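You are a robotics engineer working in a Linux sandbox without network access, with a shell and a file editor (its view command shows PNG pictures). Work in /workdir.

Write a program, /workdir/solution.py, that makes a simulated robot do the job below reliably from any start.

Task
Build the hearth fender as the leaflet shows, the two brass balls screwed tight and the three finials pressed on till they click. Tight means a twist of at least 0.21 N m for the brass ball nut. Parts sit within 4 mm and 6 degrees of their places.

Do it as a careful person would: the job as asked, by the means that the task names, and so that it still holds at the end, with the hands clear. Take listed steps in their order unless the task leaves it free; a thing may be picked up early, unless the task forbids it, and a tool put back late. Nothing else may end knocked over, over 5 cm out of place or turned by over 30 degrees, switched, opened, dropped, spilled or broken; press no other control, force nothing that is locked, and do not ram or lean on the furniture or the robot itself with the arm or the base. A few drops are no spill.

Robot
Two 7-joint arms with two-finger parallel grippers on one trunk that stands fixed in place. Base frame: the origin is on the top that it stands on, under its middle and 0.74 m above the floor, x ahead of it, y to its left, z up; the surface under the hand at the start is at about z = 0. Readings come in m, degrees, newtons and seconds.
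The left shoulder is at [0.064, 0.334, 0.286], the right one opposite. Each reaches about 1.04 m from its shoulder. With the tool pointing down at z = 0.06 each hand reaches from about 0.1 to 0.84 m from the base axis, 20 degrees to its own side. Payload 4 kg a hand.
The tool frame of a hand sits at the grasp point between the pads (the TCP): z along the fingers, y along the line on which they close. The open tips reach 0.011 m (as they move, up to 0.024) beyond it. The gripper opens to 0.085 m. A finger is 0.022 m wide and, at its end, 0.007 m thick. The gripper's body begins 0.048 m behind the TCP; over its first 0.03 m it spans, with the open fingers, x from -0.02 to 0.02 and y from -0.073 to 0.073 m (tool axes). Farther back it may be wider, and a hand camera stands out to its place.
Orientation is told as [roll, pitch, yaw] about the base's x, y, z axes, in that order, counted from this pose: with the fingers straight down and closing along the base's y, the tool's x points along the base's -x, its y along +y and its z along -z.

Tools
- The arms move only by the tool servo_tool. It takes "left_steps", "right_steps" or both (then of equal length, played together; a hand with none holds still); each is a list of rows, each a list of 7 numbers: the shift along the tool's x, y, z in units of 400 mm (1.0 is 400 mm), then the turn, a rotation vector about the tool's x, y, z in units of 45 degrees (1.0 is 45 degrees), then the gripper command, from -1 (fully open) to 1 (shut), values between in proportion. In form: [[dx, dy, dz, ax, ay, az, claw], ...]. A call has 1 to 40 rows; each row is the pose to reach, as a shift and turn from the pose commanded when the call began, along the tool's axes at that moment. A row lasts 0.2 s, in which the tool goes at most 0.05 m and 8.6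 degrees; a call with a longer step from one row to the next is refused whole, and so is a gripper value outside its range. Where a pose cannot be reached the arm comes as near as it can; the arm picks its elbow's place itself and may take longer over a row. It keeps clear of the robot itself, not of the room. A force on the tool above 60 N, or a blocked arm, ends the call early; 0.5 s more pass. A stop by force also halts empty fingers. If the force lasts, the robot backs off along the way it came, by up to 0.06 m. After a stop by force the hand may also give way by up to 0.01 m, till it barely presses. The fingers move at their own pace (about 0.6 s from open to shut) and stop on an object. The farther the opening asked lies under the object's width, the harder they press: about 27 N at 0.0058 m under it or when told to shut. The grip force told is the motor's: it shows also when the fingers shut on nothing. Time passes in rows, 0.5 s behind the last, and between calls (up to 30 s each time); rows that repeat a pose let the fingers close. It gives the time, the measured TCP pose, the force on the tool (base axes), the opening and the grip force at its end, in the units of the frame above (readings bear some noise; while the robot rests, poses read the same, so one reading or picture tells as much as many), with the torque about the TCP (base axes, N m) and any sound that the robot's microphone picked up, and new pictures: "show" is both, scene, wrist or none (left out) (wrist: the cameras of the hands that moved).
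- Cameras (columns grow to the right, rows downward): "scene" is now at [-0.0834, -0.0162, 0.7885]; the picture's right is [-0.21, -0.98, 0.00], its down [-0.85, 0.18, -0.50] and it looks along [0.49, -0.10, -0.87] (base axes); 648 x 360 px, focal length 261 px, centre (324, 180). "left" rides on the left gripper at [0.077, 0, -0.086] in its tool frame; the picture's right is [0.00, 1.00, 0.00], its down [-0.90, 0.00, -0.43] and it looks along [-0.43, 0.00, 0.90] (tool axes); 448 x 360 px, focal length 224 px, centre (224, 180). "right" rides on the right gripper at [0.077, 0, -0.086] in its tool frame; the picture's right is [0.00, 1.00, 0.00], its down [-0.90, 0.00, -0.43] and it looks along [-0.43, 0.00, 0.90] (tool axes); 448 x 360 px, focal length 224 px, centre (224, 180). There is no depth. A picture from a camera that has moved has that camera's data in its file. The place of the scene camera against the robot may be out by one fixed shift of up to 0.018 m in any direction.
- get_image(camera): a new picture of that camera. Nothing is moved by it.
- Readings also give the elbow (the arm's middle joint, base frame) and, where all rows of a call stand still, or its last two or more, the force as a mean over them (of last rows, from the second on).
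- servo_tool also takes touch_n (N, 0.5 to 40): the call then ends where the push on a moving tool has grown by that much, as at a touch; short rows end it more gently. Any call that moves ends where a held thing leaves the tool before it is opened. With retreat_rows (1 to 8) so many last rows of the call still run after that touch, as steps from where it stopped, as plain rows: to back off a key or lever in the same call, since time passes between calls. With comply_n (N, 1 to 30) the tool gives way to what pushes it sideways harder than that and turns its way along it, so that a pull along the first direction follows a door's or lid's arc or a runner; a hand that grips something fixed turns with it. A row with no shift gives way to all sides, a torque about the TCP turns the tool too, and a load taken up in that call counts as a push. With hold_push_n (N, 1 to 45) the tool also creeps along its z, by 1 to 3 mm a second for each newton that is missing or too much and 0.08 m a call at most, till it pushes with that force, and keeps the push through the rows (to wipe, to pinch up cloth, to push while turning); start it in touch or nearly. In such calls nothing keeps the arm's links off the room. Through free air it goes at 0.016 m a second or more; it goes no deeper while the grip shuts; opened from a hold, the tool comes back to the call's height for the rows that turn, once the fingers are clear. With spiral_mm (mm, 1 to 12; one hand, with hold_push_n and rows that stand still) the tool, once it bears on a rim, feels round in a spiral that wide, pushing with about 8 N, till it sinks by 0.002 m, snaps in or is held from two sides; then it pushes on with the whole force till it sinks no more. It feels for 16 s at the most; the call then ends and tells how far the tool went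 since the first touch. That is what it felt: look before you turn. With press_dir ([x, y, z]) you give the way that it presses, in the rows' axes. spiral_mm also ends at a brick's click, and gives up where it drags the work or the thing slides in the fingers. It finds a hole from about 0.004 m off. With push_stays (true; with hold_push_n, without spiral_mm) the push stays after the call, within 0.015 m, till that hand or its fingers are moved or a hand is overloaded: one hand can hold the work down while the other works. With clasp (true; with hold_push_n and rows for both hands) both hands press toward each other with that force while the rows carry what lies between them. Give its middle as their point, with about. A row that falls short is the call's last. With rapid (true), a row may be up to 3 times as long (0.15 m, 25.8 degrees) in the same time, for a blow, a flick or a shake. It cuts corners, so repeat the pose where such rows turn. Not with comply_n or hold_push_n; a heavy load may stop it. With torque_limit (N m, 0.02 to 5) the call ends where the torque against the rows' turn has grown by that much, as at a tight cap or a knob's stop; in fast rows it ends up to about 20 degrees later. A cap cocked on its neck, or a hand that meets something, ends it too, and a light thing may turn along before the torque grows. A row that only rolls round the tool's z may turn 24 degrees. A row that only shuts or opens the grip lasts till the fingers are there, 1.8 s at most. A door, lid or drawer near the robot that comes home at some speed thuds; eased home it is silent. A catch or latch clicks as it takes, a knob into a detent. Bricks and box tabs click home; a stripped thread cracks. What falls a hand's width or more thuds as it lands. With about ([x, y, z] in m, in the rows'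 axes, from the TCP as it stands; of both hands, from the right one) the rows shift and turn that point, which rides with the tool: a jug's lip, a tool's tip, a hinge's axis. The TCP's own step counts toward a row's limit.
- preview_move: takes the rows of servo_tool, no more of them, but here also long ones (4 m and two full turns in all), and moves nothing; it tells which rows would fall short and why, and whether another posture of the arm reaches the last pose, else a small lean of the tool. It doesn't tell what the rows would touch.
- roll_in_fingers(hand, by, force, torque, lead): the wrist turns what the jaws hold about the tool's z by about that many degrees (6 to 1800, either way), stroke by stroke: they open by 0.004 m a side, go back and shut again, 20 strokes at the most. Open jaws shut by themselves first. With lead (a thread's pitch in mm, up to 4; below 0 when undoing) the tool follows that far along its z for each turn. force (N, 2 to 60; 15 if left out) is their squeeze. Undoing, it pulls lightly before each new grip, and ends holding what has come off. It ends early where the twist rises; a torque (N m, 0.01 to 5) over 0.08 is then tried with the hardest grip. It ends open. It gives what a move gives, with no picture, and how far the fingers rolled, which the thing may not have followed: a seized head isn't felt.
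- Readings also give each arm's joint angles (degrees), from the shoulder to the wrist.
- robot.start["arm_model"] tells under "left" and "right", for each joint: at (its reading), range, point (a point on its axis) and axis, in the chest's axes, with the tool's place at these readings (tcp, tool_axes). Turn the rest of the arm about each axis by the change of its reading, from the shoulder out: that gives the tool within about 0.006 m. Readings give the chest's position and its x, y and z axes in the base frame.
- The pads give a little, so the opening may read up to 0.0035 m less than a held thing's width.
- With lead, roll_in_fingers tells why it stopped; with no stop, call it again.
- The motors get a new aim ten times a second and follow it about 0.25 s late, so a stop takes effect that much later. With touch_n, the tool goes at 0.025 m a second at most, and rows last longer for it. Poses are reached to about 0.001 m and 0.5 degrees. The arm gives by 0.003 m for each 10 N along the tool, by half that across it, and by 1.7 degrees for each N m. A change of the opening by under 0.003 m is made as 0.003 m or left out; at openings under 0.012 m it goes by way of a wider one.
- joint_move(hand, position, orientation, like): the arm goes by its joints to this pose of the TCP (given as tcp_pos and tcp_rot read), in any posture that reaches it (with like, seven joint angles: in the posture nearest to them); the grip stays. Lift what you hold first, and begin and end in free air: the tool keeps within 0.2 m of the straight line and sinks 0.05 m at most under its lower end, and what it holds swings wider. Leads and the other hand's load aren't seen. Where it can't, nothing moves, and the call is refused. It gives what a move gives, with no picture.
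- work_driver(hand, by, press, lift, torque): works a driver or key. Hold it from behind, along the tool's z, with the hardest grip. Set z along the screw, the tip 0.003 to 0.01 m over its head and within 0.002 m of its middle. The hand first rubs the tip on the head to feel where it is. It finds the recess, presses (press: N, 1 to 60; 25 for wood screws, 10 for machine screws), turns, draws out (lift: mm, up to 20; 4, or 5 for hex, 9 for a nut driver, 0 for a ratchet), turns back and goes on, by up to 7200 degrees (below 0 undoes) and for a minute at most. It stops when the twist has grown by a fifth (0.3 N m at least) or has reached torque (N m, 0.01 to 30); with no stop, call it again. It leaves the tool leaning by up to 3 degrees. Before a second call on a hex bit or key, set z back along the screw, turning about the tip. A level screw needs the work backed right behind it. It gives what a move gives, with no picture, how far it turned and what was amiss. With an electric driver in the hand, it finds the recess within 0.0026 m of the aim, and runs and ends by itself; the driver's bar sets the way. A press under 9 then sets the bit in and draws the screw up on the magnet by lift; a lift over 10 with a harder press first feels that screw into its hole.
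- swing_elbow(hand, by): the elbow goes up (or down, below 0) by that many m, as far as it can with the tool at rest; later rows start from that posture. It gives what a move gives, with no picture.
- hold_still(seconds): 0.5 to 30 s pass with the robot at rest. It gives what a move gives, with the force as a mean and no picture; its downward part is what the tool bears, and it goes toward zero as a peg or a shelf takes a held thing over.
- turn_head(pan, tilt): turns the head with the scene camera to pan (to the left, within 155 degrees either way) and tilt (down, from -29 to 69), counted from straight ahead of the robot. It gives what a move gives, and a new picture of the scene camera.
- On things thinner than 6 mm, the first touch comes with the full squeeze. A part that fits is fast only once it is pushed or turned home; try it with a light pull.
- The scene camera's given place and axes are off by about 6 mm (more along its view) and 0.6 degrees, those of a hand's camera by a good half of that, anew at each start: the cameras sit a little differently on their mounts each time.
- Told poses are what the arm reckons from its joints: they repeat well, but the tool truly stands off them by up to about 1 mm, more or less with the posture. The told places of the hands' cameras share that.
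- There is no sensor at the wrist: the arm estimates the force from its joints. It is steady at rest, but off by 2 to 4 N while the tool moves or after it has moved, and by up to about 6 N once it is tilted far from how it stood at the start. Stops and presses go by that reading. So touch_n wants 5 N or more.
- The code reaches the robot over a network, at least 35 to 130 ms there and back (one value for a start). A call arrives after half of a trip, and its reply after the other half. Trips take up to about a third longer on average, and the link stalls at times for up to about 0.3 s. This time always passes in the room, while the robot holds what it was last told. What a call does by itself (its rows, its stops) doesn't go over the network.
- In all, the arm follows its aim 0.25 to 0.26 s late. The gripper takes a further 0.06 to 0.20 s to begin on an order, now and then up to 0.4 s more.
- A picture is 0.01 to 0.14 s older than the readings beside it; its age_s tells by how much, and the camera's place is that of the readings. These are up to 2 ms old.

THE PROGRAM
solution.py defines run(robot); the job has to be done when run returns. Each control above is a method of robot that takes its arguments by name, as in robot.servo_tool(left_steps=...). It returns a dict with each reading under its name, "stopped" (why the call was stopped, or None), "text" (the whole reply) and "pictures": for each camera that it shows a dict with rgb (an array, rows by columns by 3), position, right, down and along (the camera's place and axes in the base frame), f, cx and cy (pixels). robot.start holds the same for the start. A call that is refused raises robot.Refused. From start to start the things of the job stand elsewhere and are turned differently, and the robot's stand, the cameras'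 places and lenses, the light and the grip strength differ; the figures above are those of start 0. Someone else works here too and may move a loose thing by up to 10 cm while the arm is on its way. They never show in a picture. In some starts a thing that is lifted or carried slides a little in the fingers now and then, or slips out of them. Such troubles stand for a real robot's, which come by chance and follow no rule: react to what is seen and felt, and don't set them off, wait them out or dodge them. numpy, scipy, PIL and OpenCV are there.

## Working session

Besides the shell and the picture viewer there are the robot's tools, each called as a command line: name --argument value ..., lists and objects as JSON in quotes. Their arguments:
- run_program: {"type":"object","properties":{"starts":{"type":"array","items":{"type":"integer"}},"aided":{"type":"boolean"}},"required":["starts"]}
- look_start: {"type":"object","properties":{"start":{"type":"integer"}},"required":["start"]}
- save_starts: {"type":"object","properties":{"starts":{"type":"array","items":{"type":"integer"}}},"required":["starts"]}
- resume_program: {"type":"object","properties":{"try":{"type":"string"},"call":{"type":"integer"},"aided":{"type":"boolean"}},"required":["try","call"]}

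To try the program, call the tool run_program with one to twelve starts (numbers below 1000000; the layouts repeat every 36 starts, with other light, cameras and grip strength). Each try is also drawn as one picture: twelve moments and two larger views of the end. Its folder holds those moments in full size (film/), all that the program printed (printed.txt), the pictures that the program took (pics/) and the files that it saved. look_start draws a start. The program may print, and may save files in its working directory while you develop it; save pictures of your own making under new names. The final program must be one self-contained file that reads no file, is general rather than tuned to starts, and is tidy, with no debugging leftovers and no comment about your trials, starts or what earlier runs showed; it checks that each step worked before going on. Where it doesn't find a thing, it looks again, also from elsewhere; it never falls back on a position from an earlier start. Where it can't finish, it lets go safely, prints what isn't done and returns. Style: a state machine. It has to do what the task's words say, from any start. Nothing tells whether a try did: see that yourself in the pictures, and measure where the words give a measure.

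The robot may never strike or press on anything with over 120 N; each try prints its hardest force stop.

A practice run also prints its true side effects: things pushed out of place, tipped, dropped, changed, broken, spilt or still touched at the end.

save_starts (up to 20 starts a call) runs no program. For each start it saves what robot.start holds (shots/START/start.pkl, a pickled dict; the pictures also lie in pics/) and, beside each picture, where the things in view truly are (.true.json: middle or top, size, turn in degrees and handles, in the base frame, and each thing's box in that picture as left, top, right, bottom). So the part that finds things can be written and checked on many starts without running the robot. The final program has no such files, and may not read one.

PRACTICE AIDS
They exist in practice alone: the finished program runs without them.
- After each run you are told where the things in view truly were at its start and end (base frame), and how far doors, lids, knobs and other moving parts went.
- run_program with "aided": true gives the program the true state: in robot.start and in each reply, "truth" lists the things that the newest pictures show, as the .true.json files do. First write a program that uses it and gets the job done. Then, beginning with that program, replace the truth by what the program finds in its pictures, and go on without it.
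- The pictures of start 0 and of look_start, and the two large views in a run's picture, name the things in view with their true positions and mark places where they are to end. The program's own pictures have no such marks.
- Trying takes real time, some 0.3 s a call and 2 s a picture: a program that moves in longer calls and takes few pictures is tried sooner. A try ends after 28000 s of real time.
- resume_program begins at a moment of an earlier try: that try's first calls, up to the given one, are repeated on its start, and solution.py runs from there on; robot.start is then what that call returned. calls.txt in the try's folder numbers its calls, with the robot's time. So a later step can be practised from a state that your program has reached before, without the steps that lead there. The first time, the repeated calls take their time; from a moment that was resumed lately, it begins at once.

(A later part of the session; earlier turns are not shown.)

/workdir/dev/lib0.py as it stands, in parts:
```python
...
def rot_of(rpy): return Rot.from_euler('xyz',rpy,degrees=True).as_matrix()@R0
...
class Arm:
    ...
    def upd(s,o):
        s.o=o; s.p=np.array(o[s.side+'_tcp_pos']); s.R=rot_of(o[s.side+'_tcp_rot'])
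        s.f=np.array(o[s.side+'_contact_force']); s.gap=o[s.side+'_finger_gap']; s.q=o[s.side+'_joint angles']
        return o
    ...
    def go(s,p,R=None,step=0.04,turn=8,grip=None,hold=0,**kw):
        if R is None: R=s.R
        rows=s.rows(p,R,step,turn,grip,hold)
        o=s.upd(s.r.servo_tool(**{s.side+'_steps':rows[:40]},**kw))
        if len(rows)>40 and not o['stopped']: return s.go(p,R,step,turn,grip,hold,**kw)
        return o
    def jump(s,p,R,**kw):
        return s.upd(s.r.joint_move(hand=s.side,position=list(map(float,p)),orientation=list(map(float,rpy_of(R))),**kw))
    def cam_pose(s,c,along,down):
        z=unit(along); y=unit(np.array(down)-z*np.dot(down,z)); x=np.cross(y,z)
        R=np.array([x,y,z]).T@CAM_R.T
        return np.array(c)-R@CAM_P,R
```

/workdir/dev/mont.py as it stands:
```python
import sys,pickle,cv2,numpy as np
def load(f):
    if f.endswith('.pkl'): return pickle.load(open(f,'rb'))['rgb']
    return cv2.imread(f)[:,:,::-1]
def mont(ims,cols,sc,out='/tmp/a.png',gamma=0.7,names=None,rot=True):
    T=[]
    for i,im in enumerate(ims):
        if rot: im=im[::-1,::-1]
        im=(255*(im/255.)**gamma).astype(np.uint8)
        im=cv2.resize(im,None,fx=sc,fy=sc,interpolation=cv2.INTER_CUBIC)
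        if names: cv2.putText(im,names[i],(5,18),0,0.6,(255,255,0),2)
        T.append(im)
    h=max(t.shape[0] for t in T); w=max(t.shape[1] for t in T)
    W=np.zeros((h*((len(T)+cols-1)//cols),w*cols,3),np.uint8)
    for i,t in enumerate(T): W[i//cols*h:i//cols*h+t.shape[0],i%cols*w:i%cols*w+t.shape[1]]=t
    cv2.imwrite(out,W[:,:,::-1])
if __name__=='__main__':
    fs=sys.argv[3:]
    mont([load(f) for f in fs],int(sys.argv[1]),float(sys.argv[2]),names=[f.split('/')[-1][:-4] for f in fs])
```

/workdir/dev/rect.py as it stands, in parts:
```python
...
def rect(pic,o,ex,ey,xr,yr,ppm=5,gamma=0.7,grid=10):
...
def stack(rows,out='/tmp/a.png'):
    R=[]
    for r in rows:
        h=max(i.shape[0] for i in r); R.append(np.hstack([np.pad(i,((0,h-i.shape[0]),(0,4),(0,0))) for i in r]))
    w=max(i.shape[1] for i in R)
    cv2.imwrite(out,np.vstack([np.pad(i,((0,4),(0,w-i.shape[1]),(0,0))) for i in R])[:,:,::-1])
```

```bash
cd /workdir
cat > solution.py <<'E'
import sys,os,time
sys.path.insert(0,'/workdir/dev')
from lib0 import *
def run(robot):
    t0=time.time()
    a=Arm(robot,'right'); b=Arm(robot,'left')
    def sv(o,c,name): pickle.dump(o['pictures'][c],open(name+'.pkl','wb'))
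    for n,(p,R) in enumerate([b.cam_pose((0.42,0.12,0.25),(-1,-0.2,-0.2),(0,0,-1)),b.cam_pose((0.35,0.1,0.55),(-1,-0.2,0),(0,0,-1)),b.cam_pose((0.05,0.22,0.3),(0,-1,-0.5),(0,0,-1))]):
        try:
            o=b.jump(p,R); print(n,o['time'],b.q); sv(robot.get_image(camera='left'),'left',f'trunk{n}')
        except robot.Refused as e: print(e)
    for a_,s in((b,1),(a,-1)):
        try:
            o=a_.jump((0.25,s*0.36,0.42),rot_of([0,0,0])); print(o['time'],a_.q,o[a_.side+'_elbow'])
        except robot.Refused as e: print(e)
    for pan,tilt in[(0,62),(-90,45),(150,45),(-150,45)]:
        sv(robot.turn_head(pan=pan,tilt=tilt),'scene',f'head{pan}')
    b.upd(robot.hold_still(seconds=0.5))
    for tgt in[(0.35,0.1,0.35),(0.35,0.1,0.3),(0.35,0.102,0.3)]:
      for k in range(4):
        o=b.go(tgt,rot_of([0,0,20]),hold=1); print(np.round((b.p-tgt)*1000,1),o['left_tcp_rot'],b.f,o['time'])
    print(t0,time.time())
E
```

```text
(no output)
```

run_program --starts '[8,3]'

```text
start 8: the program ran to its end; ended at 36 s after 22 calls; force stops 0; side effects: none; picture: runs/006_start8/film.png
truly, at the start (base frame, m): fender base middle [0.518, -0.029, 0.023], turned -178.0 degrees; collared post middle [0.858, -0.016, 0.106], turned -180.0 degrees; twisted bar middle [0.906, -0.016, 0.106], turned -180.0 degrees; knuckled bar middle [0.765, 0.186, 0.013], turned 69.0 degrees; twisted bar middle [0.762, -0.016, 0.106], turned -180.0 degrees; collared post middle [0.81, -0.016, 0.106], turned -180.0 degrees; channel rail middle [0.609, 0.112, 0.006], turned 171.0 degrees; brass rail middle [0.528, -0.162, 0.004], turned 178.0 degrees; forged ring middle [0.184, 0.193, 0.023], turned -125.0 degrees; forged ring middle [0.252, -0.118, 0.023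], turned -36.0 degrees; forged ring middle [0.101, -0.133, 0.023], turned -52.0 degrees; forged ring middle [0.372, 0.173, 0.023], turned -147.0 degrees; brass ball nut middle [0.233, -0.222, 0.018], turned -39.0 degrees; bud finial middle [0.538, 0.192, 0.012], turned 19.0 degrees; bud finial middle [0.301, -0.002, 0.012], turned 112.0 degrees; bud finial middle [0.298, 0.238, 0.012], turned 31.0 degrees
truly, at the end (base frame, m): fender base middle [0.518, -0.029, 0.023], turned -178.0 degrees; collared post middle [0.858, -0.016, 0.106], turned -180.0 degrees; twisted bar middle [0.906, -0.016, 0.106], turned -180.0 degrees; knuckled bar middle [0.765, 0.186, 0.013], turned 69.0 degrees; collared post middle [0.81, -0.016, 0.106], turned -180.0 degrees; channel rail middle [0.609, 0.112, 0.006], turned 171.0 degrees; brass rail middle [0.528, -0.162, 0.004], turned 178.0 degrees; forged ring middle [0.252, -0.118, 0.023], turned -36.0 degrees; forged ring middle [0.372, 0.173, 0.023], turned -147.0 degrees; brass ball nut middle [0.233, -0.222, 0.018], turned -39.0 degrees; bud finial middle [0.538, 0.192, 0.012], turned 19.0 degrees; bud finial middle [0.301, -0.002, 0.012], turned 112.0 degrees; bud finial middle [0.298, 0.238, 0.012], turned 31.0 degrees; ring block middle [0.215, 0.08, 0.008], turned 180.0 degrees; fender leaflet middle [0.515, -0.291, 0.133], turned 180.0 degrees
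it found no way there; nothing moved
it found no way there; nothing moved
it found no way there; nothing moved
5.5 [81.6, -34.8, 37.9, 100.1, 21.7, 107.3, 138.0] [0.0321, 0.5659, 0.6328]
9.1 [43.4, -7.3, 0.2, 92.4, 17.6, 93.8, 137.3] [0.0252, -0.371, 0.703]
[ 0.8 -0.7 -0.7] [0.2, 0.1, 19.9] [-0.8 -0.5 -1.8] 24.4
[-0.9 -0.1  0.3] [-0.4, 0.0, 20.3] [-1.9 -1.9 -2.5] 25.4
[0.  0.3 0.3] [0.1, 0.1, 19.8] [-0.3 -1.8 -1.1] 26.4
[0.  0.4 0.4] [0.1, 0.1, 19.8] [-0.2 -1.8 -1.1] 27.4
[ 0.4 -0.2 -0.2] [0.1, -0.1, 20.2] [-0.1 -4.1 -0.6] 28.5
[ 0.3 -0.2  0. ] [0.0, -0.2, 20.2] [-0.1 -4.1 -0.5] 29.5
[ 0.3 -0.2 -0.1] [0.0, -0.2, 19.7] [-0.3 -3.5 -1.6] 30.5
[-0.9  0.3 -0.3] [-0.1, 0.3, 20.2] [ 1.2 -2.9 -2.5] 31.5
[0.5 0.3 1. ] [0.0, -0.2, 20.2] [-0.9 -2.8 -2.6] 32.5
[-0.3  0.  -0.8] [0.0, 0.3, 19.7] [-0.4 -1.7 -2.3] 33.5
[-0.3 -0.3  0.2] [0.0, -0.2, 20.2] [ 0.  -2.9 -2.1] 34.5
[ 0.6  0.5 -0.1] [0.1, -0.1, 19.6] [-0.3 -1.7 -2.6] 35.5
1798146303.7100086 1798146336.7536855

start 3: the program ran to its end; ended at 34 s after 22 calls; force stops 0; side effects: none; picture: runs/006_start3/film.png
truly, at the start (base frame, m): fender base middle [0.36, 0.065, 0.023], turned -90.0 degrees; collared post middle [0.35, 0.411, 0.106], turned -93.0 degrees; twisted bar middle [0.352, 0.459, 0.106], turned -93.0 degrees; knuckled bar middle [0.47, 0.275, 0.013], turned -55.0 degrees; twisted bar middle [0.346, 0.315, 0.106], turned -93.0 degrees; collared post middle [0.348, 0.363, 0.106], turned -93.0 degrees; channel rail middle [0.198, 0.126, 0.006], turned -74.0 degrees; brass rail middle [0.492, 0.064, 0.004], turned -99.0 degrees; forged ring middle [0.174, -0.066, 0.023], turned 108.0 degrees; forged ring middle [0.396, -0.277, 0.023], turned 3.0 degrees; forged ring middle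 [0.38, -0.135, 0.023], turned 85.0 degrees; forged ring middle [0.048, -0.087, 0.023], turned -55.0 degrees; brass ball nut middle [0.569, -0.236, 0.018], turned 116.0 degrees; bud finial middle [0.346, -0.351, 0.012], turned 137.0 degrees; bud finial middle [0.477, -0.122, 0.012], turned -123.0 degrees; bud finial middle [0.045, -0.206, 0.012], turned -3.0 degrees
truly, at the end (base frame, m): fender base middle [0.36, 0.065, 0.023], turned -90.0 degrees; knuckled bar middle [0.47, 0.275, 0.013], turned -55.0 degrees; twisted bar middle [0.346, 0.315, 0.106], turned -93.0 degrees; collared post middle [0.348, 0.363, 0.106], turned -93.0 degrees; channel rail middle [0.198, 0.126, 0.006], turned -74.0 degrees; brass rail middle [0.492, 0.064, 0.004], turned -99.0 degrees; forged ring middle [0.174, -0.066, 0.023], turned 108.0 degrees; forged ring middle [0.396, -0.277, 0.023], turned 3.0 degrees; forged ring middle [0.38, -0.135, 0.023], turned 85.0 degrees; forged ring middle [0.048, -0.087, 0.023], turned -55.0 degrees; brass ball nut middle [0.569, -0.236, 0.018], turned 116.0 degrees; bud finial middle [0.346, -0.351, 0.012], turned 137.0 degrees; bud finial middle [0.477, -0.122, 0.012], turned -123.0 degrees; bud finial middle [0.045, -0.206, 0.012], turned -3.0 degrees; brass ball nut middle [0.402, -0.229, 0.018], turned -164.0 degrees; fender leaflet middle [0.65, 0.071, 0.133], turned -91.0 degrees
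it found no way there; nothing moved
it found no way there; nothing moved
it found no way there; nothing moved
4.3 [81.4, -34.7, 38.1, 100.1, 21.5, 107.3, 138.0] [0.0311, 0.5642, 0.634]
7.7 [-98.4, 32.2, -136.4, 98.1, 22.2, 105.3, 143.5] [0.012, -0.546, 0.6441]
[-0.5 -0.2 -0.4] [0.2, -0.1, 19.7] [1.1 0.5 0. ] 23.0
[-0.2 -0.6  0.7] [-0.5, 0.3, 20.1] [ 0.4  0.1 -0.6] 24.0
[-0.4  0.2 -0.4] [0.1, -0.1, 20.1] [0.7 0.5 0. ] 25.0
[-0.1  0.4  0.2] [0.1, -0.1, 20.1] [0.8 0.8 0.1] 25.9
[ 0.4  0.  -0.4] [0.2, 0.0, 19.7] [ 0.2 -0.4  0. ] 27.3
[-0.1 -0.6  0.9] [-0.4, -0.1, 20.2] [0.3 0.1 0. ] 28.2
[ 0.1  1.  -0.4] [0.2, 0.0, 20.2] [-0.1  0.2  0.3] 29.3
[-0.3 -0.7 -0.3] [0.2, 0.0, 19.7] [ 0.3 -0.3  0.2] 30.3
[ 0.1 -0.5  0.1] [-0.3, -0.1, 20.1] [-0.6 -0.3  0.3] 31.2
[ 0.5  1.3 -0.2] [0.1, 0.5, 20.1] [ 0.1 -0.3  0.5] 32.2
[-0.3 -0.8  0.9] [0.2, 0.0, 19.6] [ 0.1 -0.5  0.9] 33.3
[ 0.4 -0.1 -0.1] [-0.3, -0.2, 20.1] [ 0.6 -0.6  1.2] 34.2
1798146300.0089781 1798146332.6717844
```

```bash
cd /workdir/runs; python3 - <<'E'
import sys; sys.path.insert(0,'/workdir/dev')
from mont import *
fs=[f'006_start{s}/head{p}.pkl' for s in (8,3) for p in (0,-90,150)]
mont([load(f) for f in fs],3,1.0,names=fs,rot=False)
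E
```

```text
(no output)
```

View /tmp/a.png

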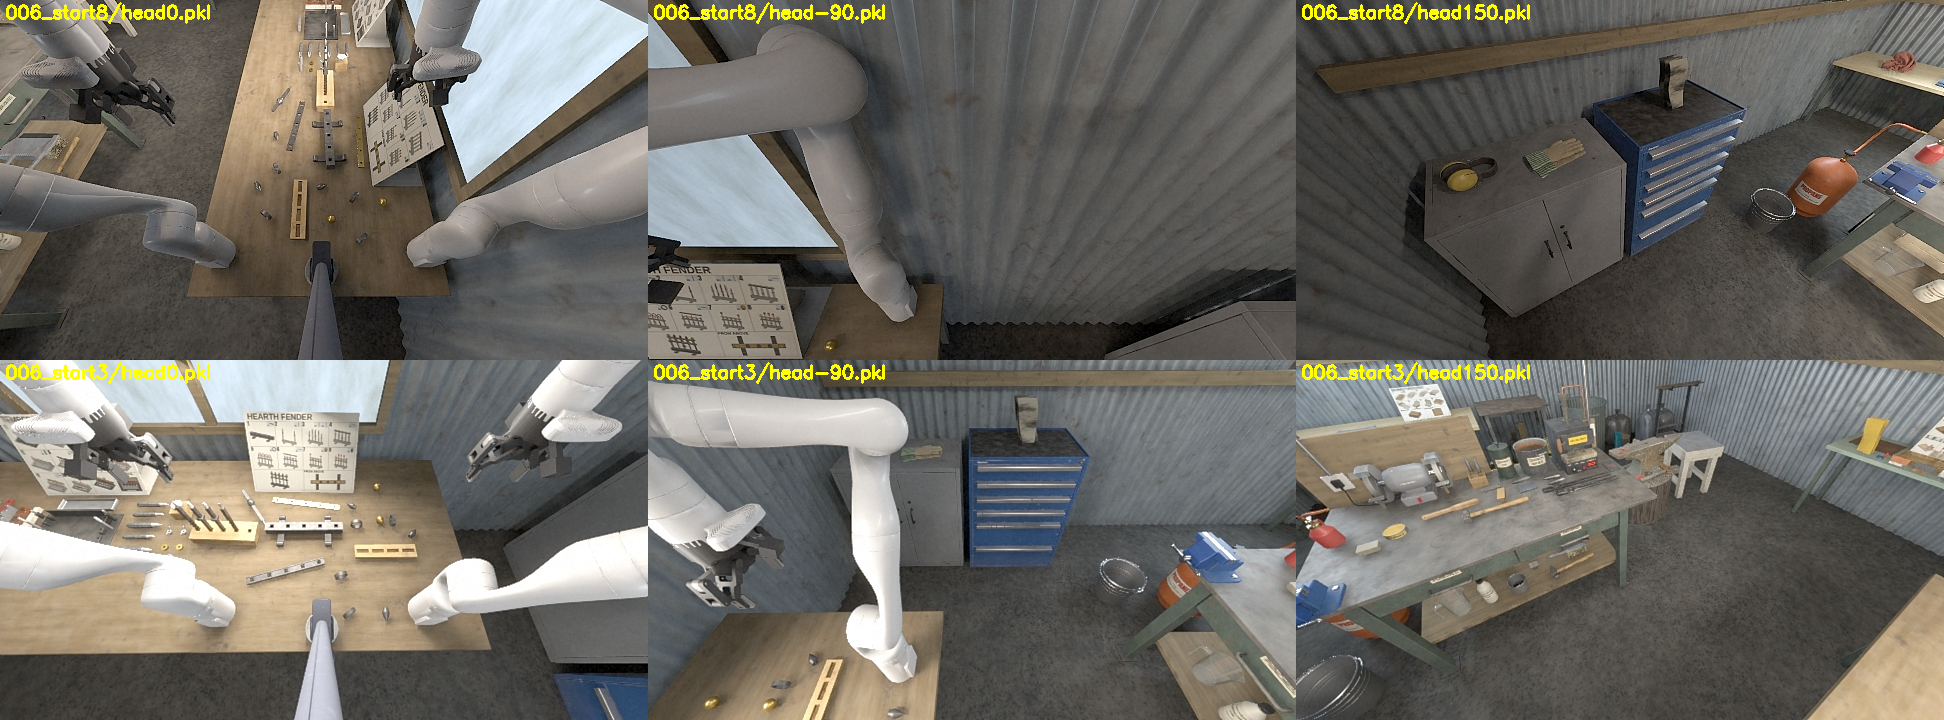

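View /workdir/runs/006_start8/film.png

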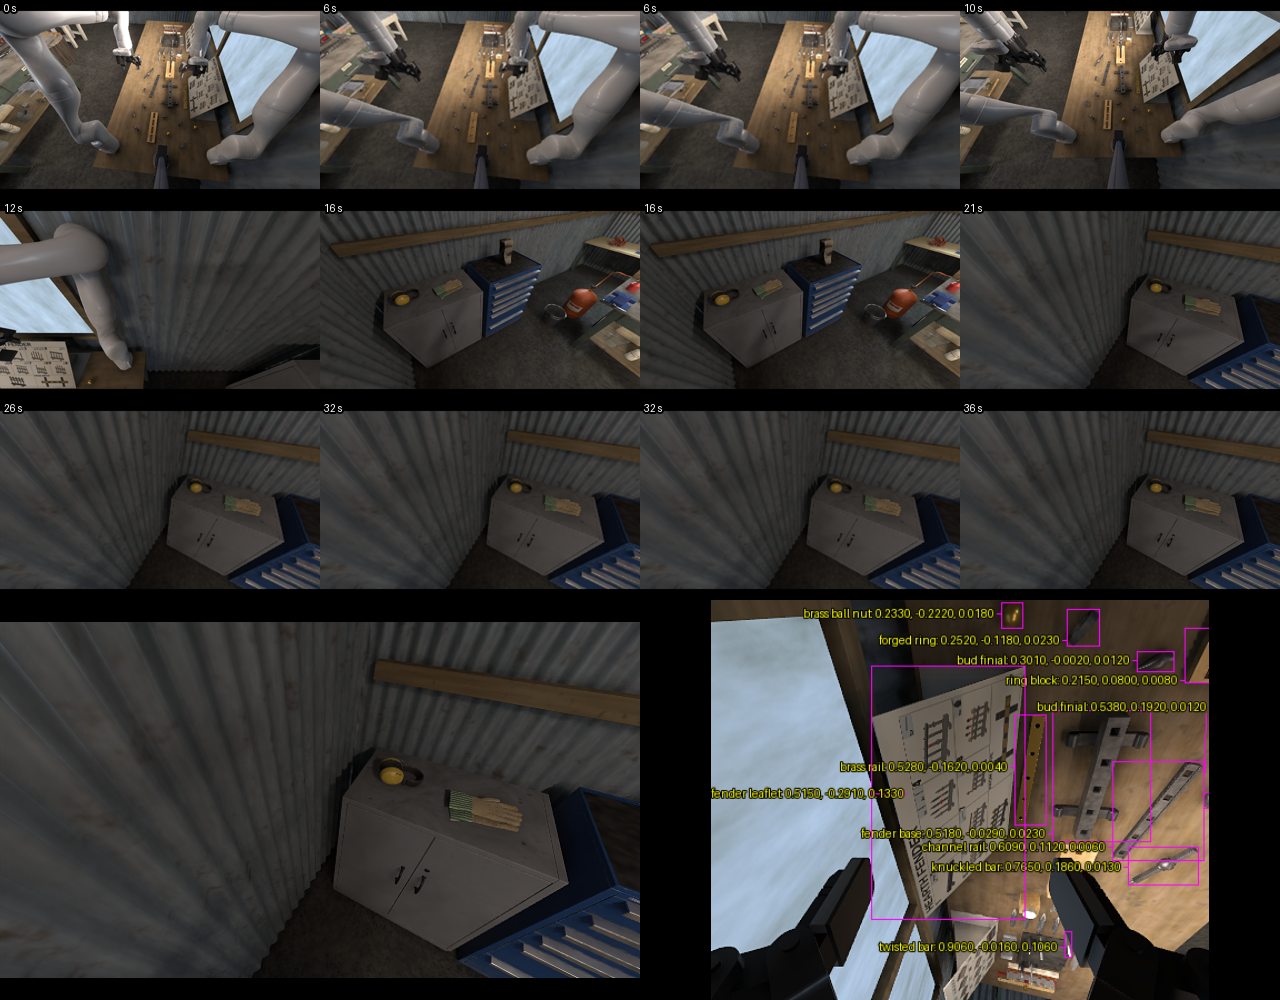

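```bash
cd /workdir; cat > /tmp/c.py <<'E'
import sys; sys.path.insert(0,'/workdir/dev')
from mont import *
import pickle
T=[]
for s,c in [(32,'right'),(14,'right'),(6,'right'),(29,'right'),(26,'left'),(33,'left')]:
    im=pickle.load(open(f'shots/{s}/start.pkl','rb'))['pictures'][c]['rgb'][:230]
    f=cv2.GaussianBlur(im.astype(np.float32),(0,0),0.8)+3
    L=np.log(f)
    a=L[...,0]-L[...,2]; b=L[...,1]-(L[...,0]+L[...,2])/2
    g=lambda x:np.repeat(np.clip(x*255,0,255).astype(np.uint8)[...,None],3,2)
    T+= [(255*(im/255.)**0.7).astype(np.uint8),g((a+0.3)/1.6),g((b+0.1)/0.6)]
    print(s,np.median(a),np.median(b))
mont(T,3,1.3,gamma=1,rot=False)
E
python3 /tmp/c.py
```

```text
32 0.47869635 0.039361954
14 0.44952393 0.055646896
6 0.49291444 0.07414913
29 0.42279315 0.05651784
26 0.51776814 0.04400587
33 0.33929455 0.041235447
```

View /tmp/a.png

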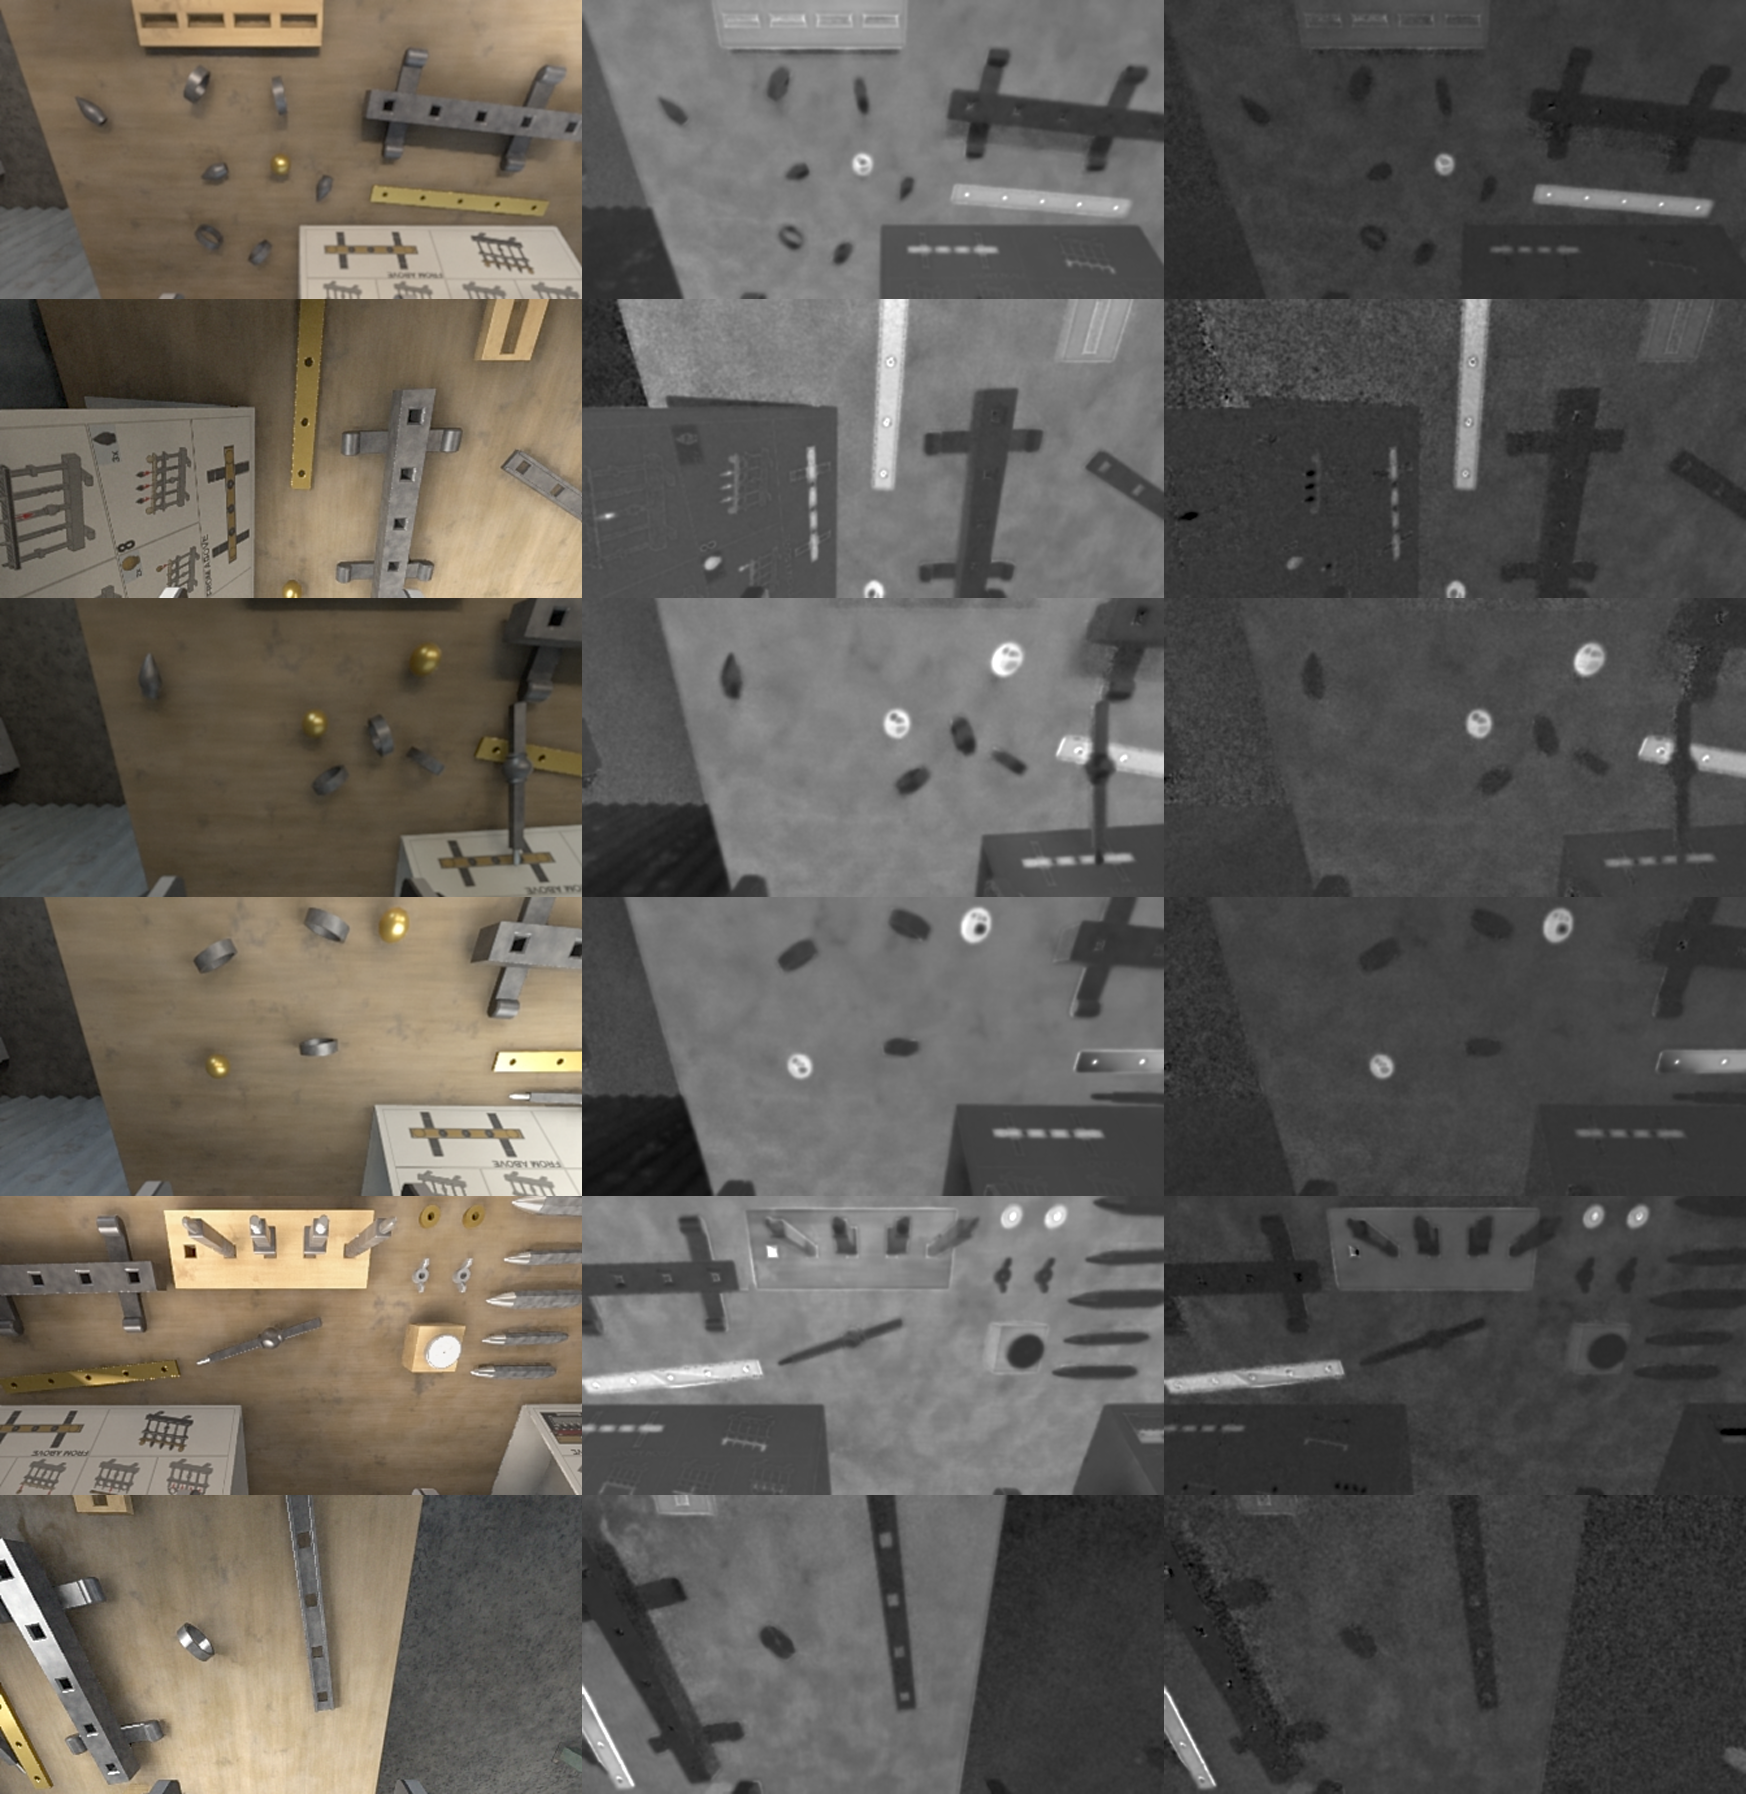

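```bash
mkdir -p /workdir/src; cd /workdir
cat > src/a_geometry.py <<'E'
"""Builds the hearth fender of the leaflet with two arms.

The program is a state machine (class Job). It finds the parts by fitting models of them to its
pictures, plans its grips and paths against these models, and checks each step by feel and sight.
All lengths are in metres, all poses are 4 x 4 matrices in the base frame.
"""
import itertools

import cv2
import numpy as np
from scipy import ndimage
from scipy.spatial import cKDTree
from scipy.spatial.transform import Rotation

MM = 0.001
EX, EY, EZ = np.eye(3)


class Setback(Exception):
    """A step did not work as planned; the state machine looks again and repeats it."""


# ----------------------------------------------------------------------------- poses

def unit(v):
    v = np.asarray(v, float)
    return v / np.maximum(np.linalg.norm(v, axis=-1, keepdims=True), 1e-12)


def pose(rotation=np.eye(3), position=(0, 0, 0)):
    result = np.eye(4)
    result[:3, :3], result[:3, 3] = rotation, position
    return result


def shift(x=0.0, y=0.0, z=0.0):
    return pose(position=(x, y, z))


def turn(axis, degrees):
    return pose(Rotation.from_rotvec(np.radians(degrees) * unit(axis)).as_matrix())


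def inverse(t):
    return pose(t[:3, :3].T, -t[:3, :3].T @ t[:3, 3])


def carry(t, points):
    """Points moved by a pose, or by each of a stack of poses."""
    points = np.asarray(points, float)
    if t.ndim == 2:
        return points @ t[:3, :3].T + t[:3, 3]
    return points @ t[:, :3, :3].transpose(0, 2, 1) + t[:, None, :3, 3]


def aimed(z, x, position=(0, 0, 0)):
    """The pose with this z axis whose x axis is as near to x as can be."""
    z = unit(z)
    y = unit(np.cross(z, x))
    return pose(np.column_stack([np.cross(y, z), y, z]), position)


def heading(degrees):
    return np.array([np.cos(np.radians(degrees)), np.sin(np.radians(degrees)), 0.0])


def angle(u, v):
    return np.degrees(np.arccos(np.clip(np.sum(unit(u) * unit(v), axis=-1), -1, 1)))


def rotvec(rotation):
    return Rotation.from_matrix(rotation).as_rotvec()


def apart(a, b):
    """Distance and angle (degrees) between two poses."""
    return (np.linalg.norm(a[:3, 3] - b[:3, 3]),
            np.degrees(np.linalg.norm(rotvec(a[:3, :3].T @ b[:3, :3]))))


def between(a, b, share):
    spin = Rotation.from_rotvec(share * rotvec(a[:3, :3].T @ b[:3, :3])).as_matrix()
    return pose(a[:3, :3] @ spin, a[:3, 3] + share * (b[:3, 3] - a[:3, 3]))


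def line(a, b, step, swing=8.0):
    """Poses from a (left out) to b, no more than step and swing degrees apart."""
    distance, degrees = apart(a, b)
    count = max(1, int(np.ceil(max(distance / step, degrees / swing))))
    return [between(a, b, k / count) for k in range(1, count + 1)]
E
cat > src/d_kinematics.py <<'E'
# ----------------------------------------------------------------------------- kinematics

def spins(axis, angles):
    """Rotation matrices about one axis."""
    k = np.cross(np.eye(3), axis)
    angles = np.asarray(angles)[..., None, None]
    return np.eye(3) + np.sin(angles) * k + (1 - np.cos(angles)) * (k @ k)


def zyz(r):
    """Both sets of z-y-z angles of a stack of rotations."""
    a = np.arctan2(r[..., 1, 2], r[..., 0, 2])
    b = np.arccos(np.clip(r[..., 2, 2], -1, 1))
    c = np.arctan2(r[..., 2, 1], -r[..., 2, 0])
    return np.stack([a, b, c], -1), np.stack([a + np.pi, -b, c + np.pi], -1)


class Chain:
    """The joints of one arm, with angles in radians."""

    def __init__(self, model, chest):
        self.points = carry(chest, model["point"])
        self.axes = unit(np.array(model["axis"]) @ chest[:3, :3].T)
        self.tool = chest @ aimed(model["tool_axes"][2], model["tool_axes"][0], model["tcp"])
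        self.limits = np.radians(model["range"])
        tool, points, axes = self.forward(-np.radians([model["at"]]))
        self.tool, self.points, self.axes = tool[0], points[0], axes[0]
        self.signs = np.sign([self.axes[j, 1 if j % 2 else 2] for j in range(7)])
        self.shoulder = np.append(self.points[0, :2], self.points[1, 2])
        self.upper, self.fore = np.diff(self.points[[1, 3, 5], 2])
        self.hand = self.tool[2, 3] - self.points[5, 2]

    def forward(self, q):
        """Tool poses, joint points and joint axes of a stack of postures."""
        count = len(q)
        rotation, offset = np.tile(np.eye(3), (count, 1, 1)), np.zeros((count, 3))
        points, axes = np.empty((count, 7, 3)), np.empty((count, 7, 3))
        for j in range(7):
            points[:, j] = rotation @ self.points[j] + offset
            axes[:, j] = rotation @ self.axes[j]
            rotation = rotation @ spins(self.axes[j], q[:, j])
            offset = points[:, j] - rotation @ self.points[j]
        tools = np.tile(np.eye(4), (count, 1, 1))
        tools[:, :3, :3] = rotation @ self.tool[:3, :3]
        tools[:, :3, 3] = rotation @ self.tool[:3, 3] + offset
        return tools, points, axes

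    def slack(self, q):
        """How far the postures are from the nearest joint limit."""
        return np.minimum(q - self.limits[:, 0], self.limits[:, 1] - q).min(-1)

    def follow(self, q, target, rounds=4):
        """The postures next to q that reach the target, and which of them do."""
        for k in range(rounds + 1):
            tools, points, axes = self.forward(q)
            twist = rotvec(target[..., :3, :3] @ tools[:, :3, :3].transpose(0, 2, 1))
            error = np.hstack([target[..., :3, 3] - tools[:, :3, 3], 0.3 * twist])
            if k == rounds:
                return q, np.linalg.norm(error, axis=1) < 1.5 * MM
            jacobian = np.concatenate([np.cross(axes, tools[:, None, :3, 3] - points), 0.3 * axes], 2)
            normal = jacobian.transpose(0, 2, 1) @ jacobian + 1e-5 * np.eye(6)
            q = q + np.clip((jacobian @ np.linalg.solve(normal, error[..., None]))[..., 0], -0.4, 0.4)

    def postures(self, target):
        """Postures with the elbow up that reach the target, over the elbow's whole swing."""
        chord = target[:3, 3] - self.hand * target[:3, 2] - self.shoulder
        reach = np.linalg.norm(chord)
        if not 0.2 < reach < self.upper + self.fore - 3 * MM:
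            return np.zeros((0, 7))
        axis = chord / reach
        along = (self.upper ** 2 - self.fore ** 2 + reach ** 2) / (2 * reach)
        up = unit(EZ - axis[2] * axis + 1e-6 * EX)
        swing = np.radians(np.arange(-90, 91, 15))[:, None]
        out = np.cos(swing) * up + np.sin(swing) * np.cross(axis, up)
        elbow = along * axis + np.sqrt(self.upper ** 2 - along ** 2) * out
        upper, fore = unit(elbow), unit(chord - elbow)
        hinge = self.signs[3] * unit(np.cross(upper, fore))
        bend = self.signs[3] * np.radians(angle(upper, fore))
        first = np.stack([np.cross(hinge, upper), hinge, upper], -1)
        last = (first @ spins(EY, bend)).transpose(0, 2, 1) @ target[:3, :3] @ self.tool[:3, :3].T
        q = np.vstack([np.column_stack([a, bend, b]) for a in zyz(first) for b in zyz(last)])
        q = (q * self.signs + np.pi) % (2 * np.pi) - np.pi
        q = q[self.slack(q) > 0]
        if len(q):
            q, reached = self.follow(q, target)
            q = q[reached & (self.slack(q) > np.radians(3))]
        return q
E
cat > /tmp/k.py <<'E'
import pickle,time
exec(open('/workdir/src/a_geometry.py').read()); exec(open('/workdir/src/d_kinematics.py').read())
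np.set_printoptions(precision=4,suppress=True,linewidth=150)
st=pickle.load(open('/workdir/shots/0/start.pkl','rb'))
chest=pose(np.array(st['chest axes']).T,st['chest position'])
for side in('left','right'):
    c=Chain(st['arm_model'][side],chest)
    print(c.points.T,c.signs,c.upper,c.fore,c.hand,c.tool[:3].ravel())
    errs=[]
    for s in range(36):
        o=pickle.load(open(f'/workdir/shots/{s}/start.pkl','rb'))
        T=c.forward(np.radians([o[side+'_joint angles']]))[0][0]
        errs.append(T[:3,3]-o[side+'_tcp_pos'])
    print(np.abs(errs).max(0))
    t=time.time(); q=c.postures(aimed(-EZ,-EX,(0.4,0,0.2))); print(len(q),time.time()-t)
print(np.degrees(q).round()[::5])
E
python3 /tmp/k.py
```

```text
[[0.0598 0.0598 0.0597 0.0598 0.0598 0.0598 0.0598]
 [0.3301 0.3355 0.3418 0.3355 0.3291 0.3289 0.3287]
 [0.1575 0.2858 0.4961 0.7066 0.9149 1.0209 1.1883]] [-1.  1.  1.  1.  1.  1.  1.] 0.4208100527852569 0.3143105293523111 0.30950229551927877 [-1.      0.0005 -0.0002  0.0597 -0.0005 -1.     -0.      0.3287 -0.0002 -0.      1.      1.3304]
[0.001  0.0011 0.0005]
36 0.004064798355102539
[[ 0.06    0.0601  0.06    0.0601  0.06    0.06    0.0601]
 [-0.3299 -0.3352 -0.3416 -0.3353 -0.3288 -0.3287 -0.3285]
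 [ 0.1575  0.2858  0.4962  0.7066  0.915   1.0209  1.1884]] [ 1.  1. -1.  1. -1.  1. -1.] 0.42076158571947314 0.3143299753171265 0.30950000292430646 [-1.      0.0006  0.0001  0.0601 -0.0006 -1.      0.0001 -0.3285  0.0001  0.0001  1.      1.3304]
[0.0011 0.0008 0.0005]
36 0.0035903453826904297
[[  86.   69.  107.   92.  -68.  105. -168.]
 [  26.   31.  -28.   90.   15.   63.  123.]
 [   6.   71. -104.   89.   71.  104.   80.]
 [  76.   34.   51.   92.  152.  -68.  -19.]
 [   5.   54.  -81.   89. -127.  -83.  -88.]
 [-121.  -30. -152.   90.  -15.   64.  152.]
 [ -97.  -52.  -98.   89.  129.  -85.    1.]
 [-170.  -36.  129.   92. -151.  -67.  -68.]]
```

```bash
cd /workdir; cat > solution.py <<'E'
import sys,os,time
sys.path.insert(0,'/workdir/dev')
from lib0 import *
exec(open('/workdir/src/a_geometry.py').read()); exec(open('/workdir/src/d_kinematics.py').read())
def run(robot):
    st=robot.start
    chest=pose(np.array(st['chest axes']).T,st['chest position'])
    a=Arm(robot,'right'); b=Arm(robot,'left')
    ch={s:Chain(st['arm_model'][s],chest) for s in('left','right')}
    def sv(c,name): pickle.dump(robot.get_image(camera=c)['pictures'][c],open(name+'.pkl','wb'))
    def jump(a,p,R,name=''):
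        c=ch[a.side]; qs=c.postures(pose(R,p))
        if not len(qs): print(name,'no ik'); return False
        el=c.forward(qs)[1][:,3,2]
        cost=np.abs(np.degrees(qs)-a.q).max(1)/300-el
        for k in np.argsort(cost)[:3]:
            try:
                t=a.o['time']; q0=np.array(a.q)
                o=a.jump(p,R,like=[float(x) for x in np.degrees(qs[k])]); print(name,'dq',np.abs(q0-a.q).max().round(),'t',round(o['time']-t,1),'off like',np.round(np.degrees(qs[k])-a.q)); return True
            except robot.Refused as e: print(name,e)
        return False
    jump(a,(0.5,-0.25,0.4),rot_of([0,0,0]))
    if jump(b,*b.cam_pose((0.5,-0.03,0.47),(0,-1,0),(0,0,1)),'side'): sv('left','g_side')
    jump(a,(0.5,-0.25,0.4),rot_of([0,0,-90]))
    sv('left','g_front')
    a.go(a.p,a.R,grip=0.72,hold=4); print(a.gap); sv('left','g_front2')
    for g in(-0.5,0,0.4,0.8,0.9,1): a.go(a.p,a.R,grip=g,hold=3); print('grip',g,a.gap,a.o['right_grasp_force'])
    a.go(a.p,a.R,grip=0,hold=3)
    jump(b,(0.4,0.2,0.4),rot_of([0,0,0]))
    if jump(b,*b.cam_pose((0.05,0.19,0.2),(-0.2,-1,-1.2),(0,0,1)),'p0'): sv('left','p0')
    jump(b,(0.4,0.2,0.4),rot_of([0,0,0]))
    if jump(b,*b.cam_pose((0.22,-0.12,0.2),(-1,0.3,-0.9),(0,0,1)),'p1'): sv('left','p1')
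    jump(b,(0.4,0.4,0.4),rot_of([0,0,0]))
    for (x,y) in [(0.14,0),(0.12,0),(0.10,0),(0.08,0),(0.07,-0.06),(0.05,-0.09),(0.07,-0.23),(0.09,-0.23),(0.11,-0.23),(0.045,-0.206),(0.15,-0.36),(0.17,-0.29)]:
      for arm in(a,b):
        res=[]
        for yaw in(0,90,180,-90):
            R=rot_of([0,0,yaw])
            rows=[arm.rows((0.25,-0.1,0.3),R,9,400)[0],arm.rows((x,y,0.15),R,9,400)[0],arm.rows((x,y,0.03),R,9,400)[0]]
            o=robot.preview_move(**{arm.side+'_steps':rows}); res.append('ok' if 'every row' in o['text'] else 'alt' if 'posture' in o['text'] and 'no other' not in o['text'] else 'no')
            if (x,y,yaw) in[(0.08,0,0),(0.07,-0.23,90)]: print(o['text'])
        print(x,y,arm.side,res)
E
```

```text
(no output)
```

run_program --starts '[34]'

```text
start 34: the program ran to its end; ended at 62 s after 115 calls; force stops 0; side effects: none; picture: runs/007_start34/film.png
truly, at the start (base frame, m): fender base middle [0.36, 0.065, 0.023], turned -90.0 degrees; collared post middle [0.315, 0.42, 0.106], turned -88.0 degrees; twisted bar middle [0.314, 0.468, 0.106], turned -88.0 degrees; knuckled bar middle [0.422, 0.279, 0.013], turned 172.0 degrees; twisted bar middle [0.319, 0.324, 0.106], turned -88.0 degrees; collared post middle [0.317, 0.372, 0.106], turned -88.0 degrees; channel rail middle [0.209, 0.005, 0.006], turned 90.0 degrees; brass rail middle [0.493, 0.088, 0.004], turned -87.0 degrees; forged ring middle [0.46, -0.138, 0.023], turned 5.0 degrees; forged ring middle [0.352, -0.324, 0.023], turned -144.0 degrees; forged ring middle [0.076, -0.128, 0.023], turned -53.0 degrees; forged ring middle [0.416, -0.356, 0.023], turned -89.0 degrees; brass ball nut middle [0.102, -0.021, 0.018], turned 66.0 degrees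; bud finial middle [0.256, 0.129, 0.012], turned 97.0 degrees; bud finial middle [0.409, -0.202, 0.012], turned -46.0 degrees; bud finial middle [0.465, -0.232, 0.012], turned -101.0 degrees
truly, at the end (base frame, m): fender base middle [0.36, 0.065, 0.023], turned -90.0 degrees; collared post middle [0.315, 0.42, 0.106], turned -88.0 degrees; twisted bar middle [0.314, 0.468, 0.106], turned -88.0 degrees; knuckled bar middle [0.422, 0.279, 0.013], turned 172.0 degrees; twisted bar middle [0.319, 0.324, 0.106], turned -88.0 degrees; collared post middle [0.317, 0.372, 0.106], turned -88.0 degrees; channel rail middle [0.209, 0.005, 0.006], turned 90.0 degrees; brass rail middle [0.493, 0.088, 0.004], turned -87.0 degrees; forged ring middle [0.46, -0.138, 0.023], turned 5.0 degrees; forged ring middle [0.352, -0.324, 0.023], turned -144.0 degrees; forged ring middle [0.076, -0.128, 0.023], turned -53.0 degrees; forged ring middle [0.416, -0.356, 0.023], turned -89.0 degrees; brass ball nut middle [0.102, -0.021, 0.018], turned 66.0 degrees; bud finial middle [0.256, 0.129, 0.012], turned 97.0 degrees; bud finial middle [0.409, -0.202, 0.012], turned -46.0 degrees; bud finial middle [0.465, -0.232, 0.012], turned -101.0 degrees
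 -2. -0.  1.  0. -1.]
side dq 134.0 t 10.2 off like [-1.  0. -2.  0.  1.  1. -1.]
 dq 72.0 t 13.2 off like [ 1. -0.  2.  0. -1. -0.  0.]
0.012
grip -0.5 0.064 0.1
grip 0 0.0428 0.1
grip 0.4 0.026 0.0
grip 0.8 0.008 0.0
grip 0.9 0.004 0.1
grip 1 0.0 33.9
 dq 109.0 t 25.1 off like [ 0.  1.  2. -0. -1. -1.  2.]
p0 no ik
 dq 0.0 t 0.8 off like [ 0.  1.  2. -0. -1. -1.  2.]
p1 dq 140.0 t 7.8 off like [ 0.  0.  1. -0. -0. -0.  1.]
 dq 102.0 t 6.1 off like [ 0. -2. -2.  0.  2.  1. -2.]
0.14 0 right ['ok', 'ok', 'ok', 'ok']
0.14 0 left ['ok', 'alt', 'ok', 'ok']
0.12 0 right ['ok', 'ok', 'ok', 'ok']
0.12 0 left ['alt', 'alt', 'ok', 'ok']
0.1 0 right ['alt', 'ok', 'ok', 'ok']
0.1 0 left ['alt', 'alt', 'ok', 'alt']
right hand would fall short: row 3 (row 3: the arm would meet the robot's body; short by 0.104 m and 0.0 degrees; no clear posture reaches the last pose from here; it does with the tool turned by [-11.0, 11.0, 0.0] degrees about the base axes)
0.08 0 right ['alt', 'alt', 'ok', 'alt']
left hand would fall short: row 2, 3 (row 2: the arm would meet the robot's body; short by 0.245 m and 0.0 degrees; no clear posture reaches the last pose from here; it does with the tool turned by [-11.0, 11.0, 0.0] degrees about the base axes)
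0.08 0 left ['alt', 'alt', 'ok', 'alt']
0.07 -0.06 right ['ok', 'ok', 'ok', 'ok']
0.07 -0.06 left ['alt', 'alt', 'ok', 'alt']
0.05 -0.09 right ['ok', 'ok', 'ok', 'ok']
0.05 -0.09 left ['alt', 'alt', 'ok', 'alt']
right hand would fall short: row 2, 3 (row 2: the arm would meet the robot's body; short by 0.078 m and 0.0 degrees; no clear posture reaches the last pose from here; it does with the tool turned by [-21.0, -21.0, 0.0] degrees about the base axes)
0.07 -0.23 right ['alt', 'alt', 'alt', 'alt']
left hand would fall short: row 2, 3 (row 2: the arm would meet the robot's body; short by 0.267 m and 0.0 degrees; no clear posture reaches the last pose from here; it does with the tool turned by [-30.0, 0.0, 0.0] degrees about the base axes)
0.07 -0.23 left ['alt', 'alt', 'alt', 'alt']
0.09 -0.23 right ['alt', 'alt', 'alt', 'alt']
0.09 -0.23 left ['alt', 'alt', 'alt', 'alt']
0.11 -0.23 right ['alt', 'alt', 'alt', 'alt']
0.11 -0.23 left ['alt', 'alt', 'alt', 'alt']
0.045 -0.206 right ['alt', 'alt', 'alt', 'alt']
0.045 -0.206 left ['alt', 'alt', 'alt', 'alt']
0.15 -0.36 right ['alt', 'alt', 'alt', 'alt']
0.15 -0.36 left ['alt', 'alt', 'alt', 'alt']
0.17 -0.29 right ['alt', 'alt', 'alt', 'alt']
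0.17 -0.29 left ['alt', 'alt', 'alt', 'alt']
```

```bash
cd /workdir; cat > /tmp/r.py <<'E'
import sys; sys.path.insert(0,'/workdir/dev')
from rect import *
L=lambda n:pickle.load(open(f'/workdir/runs/007_start34/{n}.pkl','rb'))
Z=np.array([0,0,1.]);X=np.array([1.,0,0])
r=[rect(L(n),(0.5,-0.25,0.4),-X,Z,(-110,110),(-35,200),2,grid=20) for n in('g_side','g_front','g_front2')]
p=L('p1'); print(p['position'],p['along'])
stack([r,[cv2.resize(p['rgb'][::-1,::-1],None,fx=1.5,fy=1.5),rect(p,(0,0,0),unit if 0 else np.array([0.48,0.88,0]),Z,(-120,120),(-40,260),2,grid=20)]])
E
python3 /tmp/r.py
```

```text
[ 0.2179 -0.12    0.2001] [-0.7244  0.2133 -0.6555]
```

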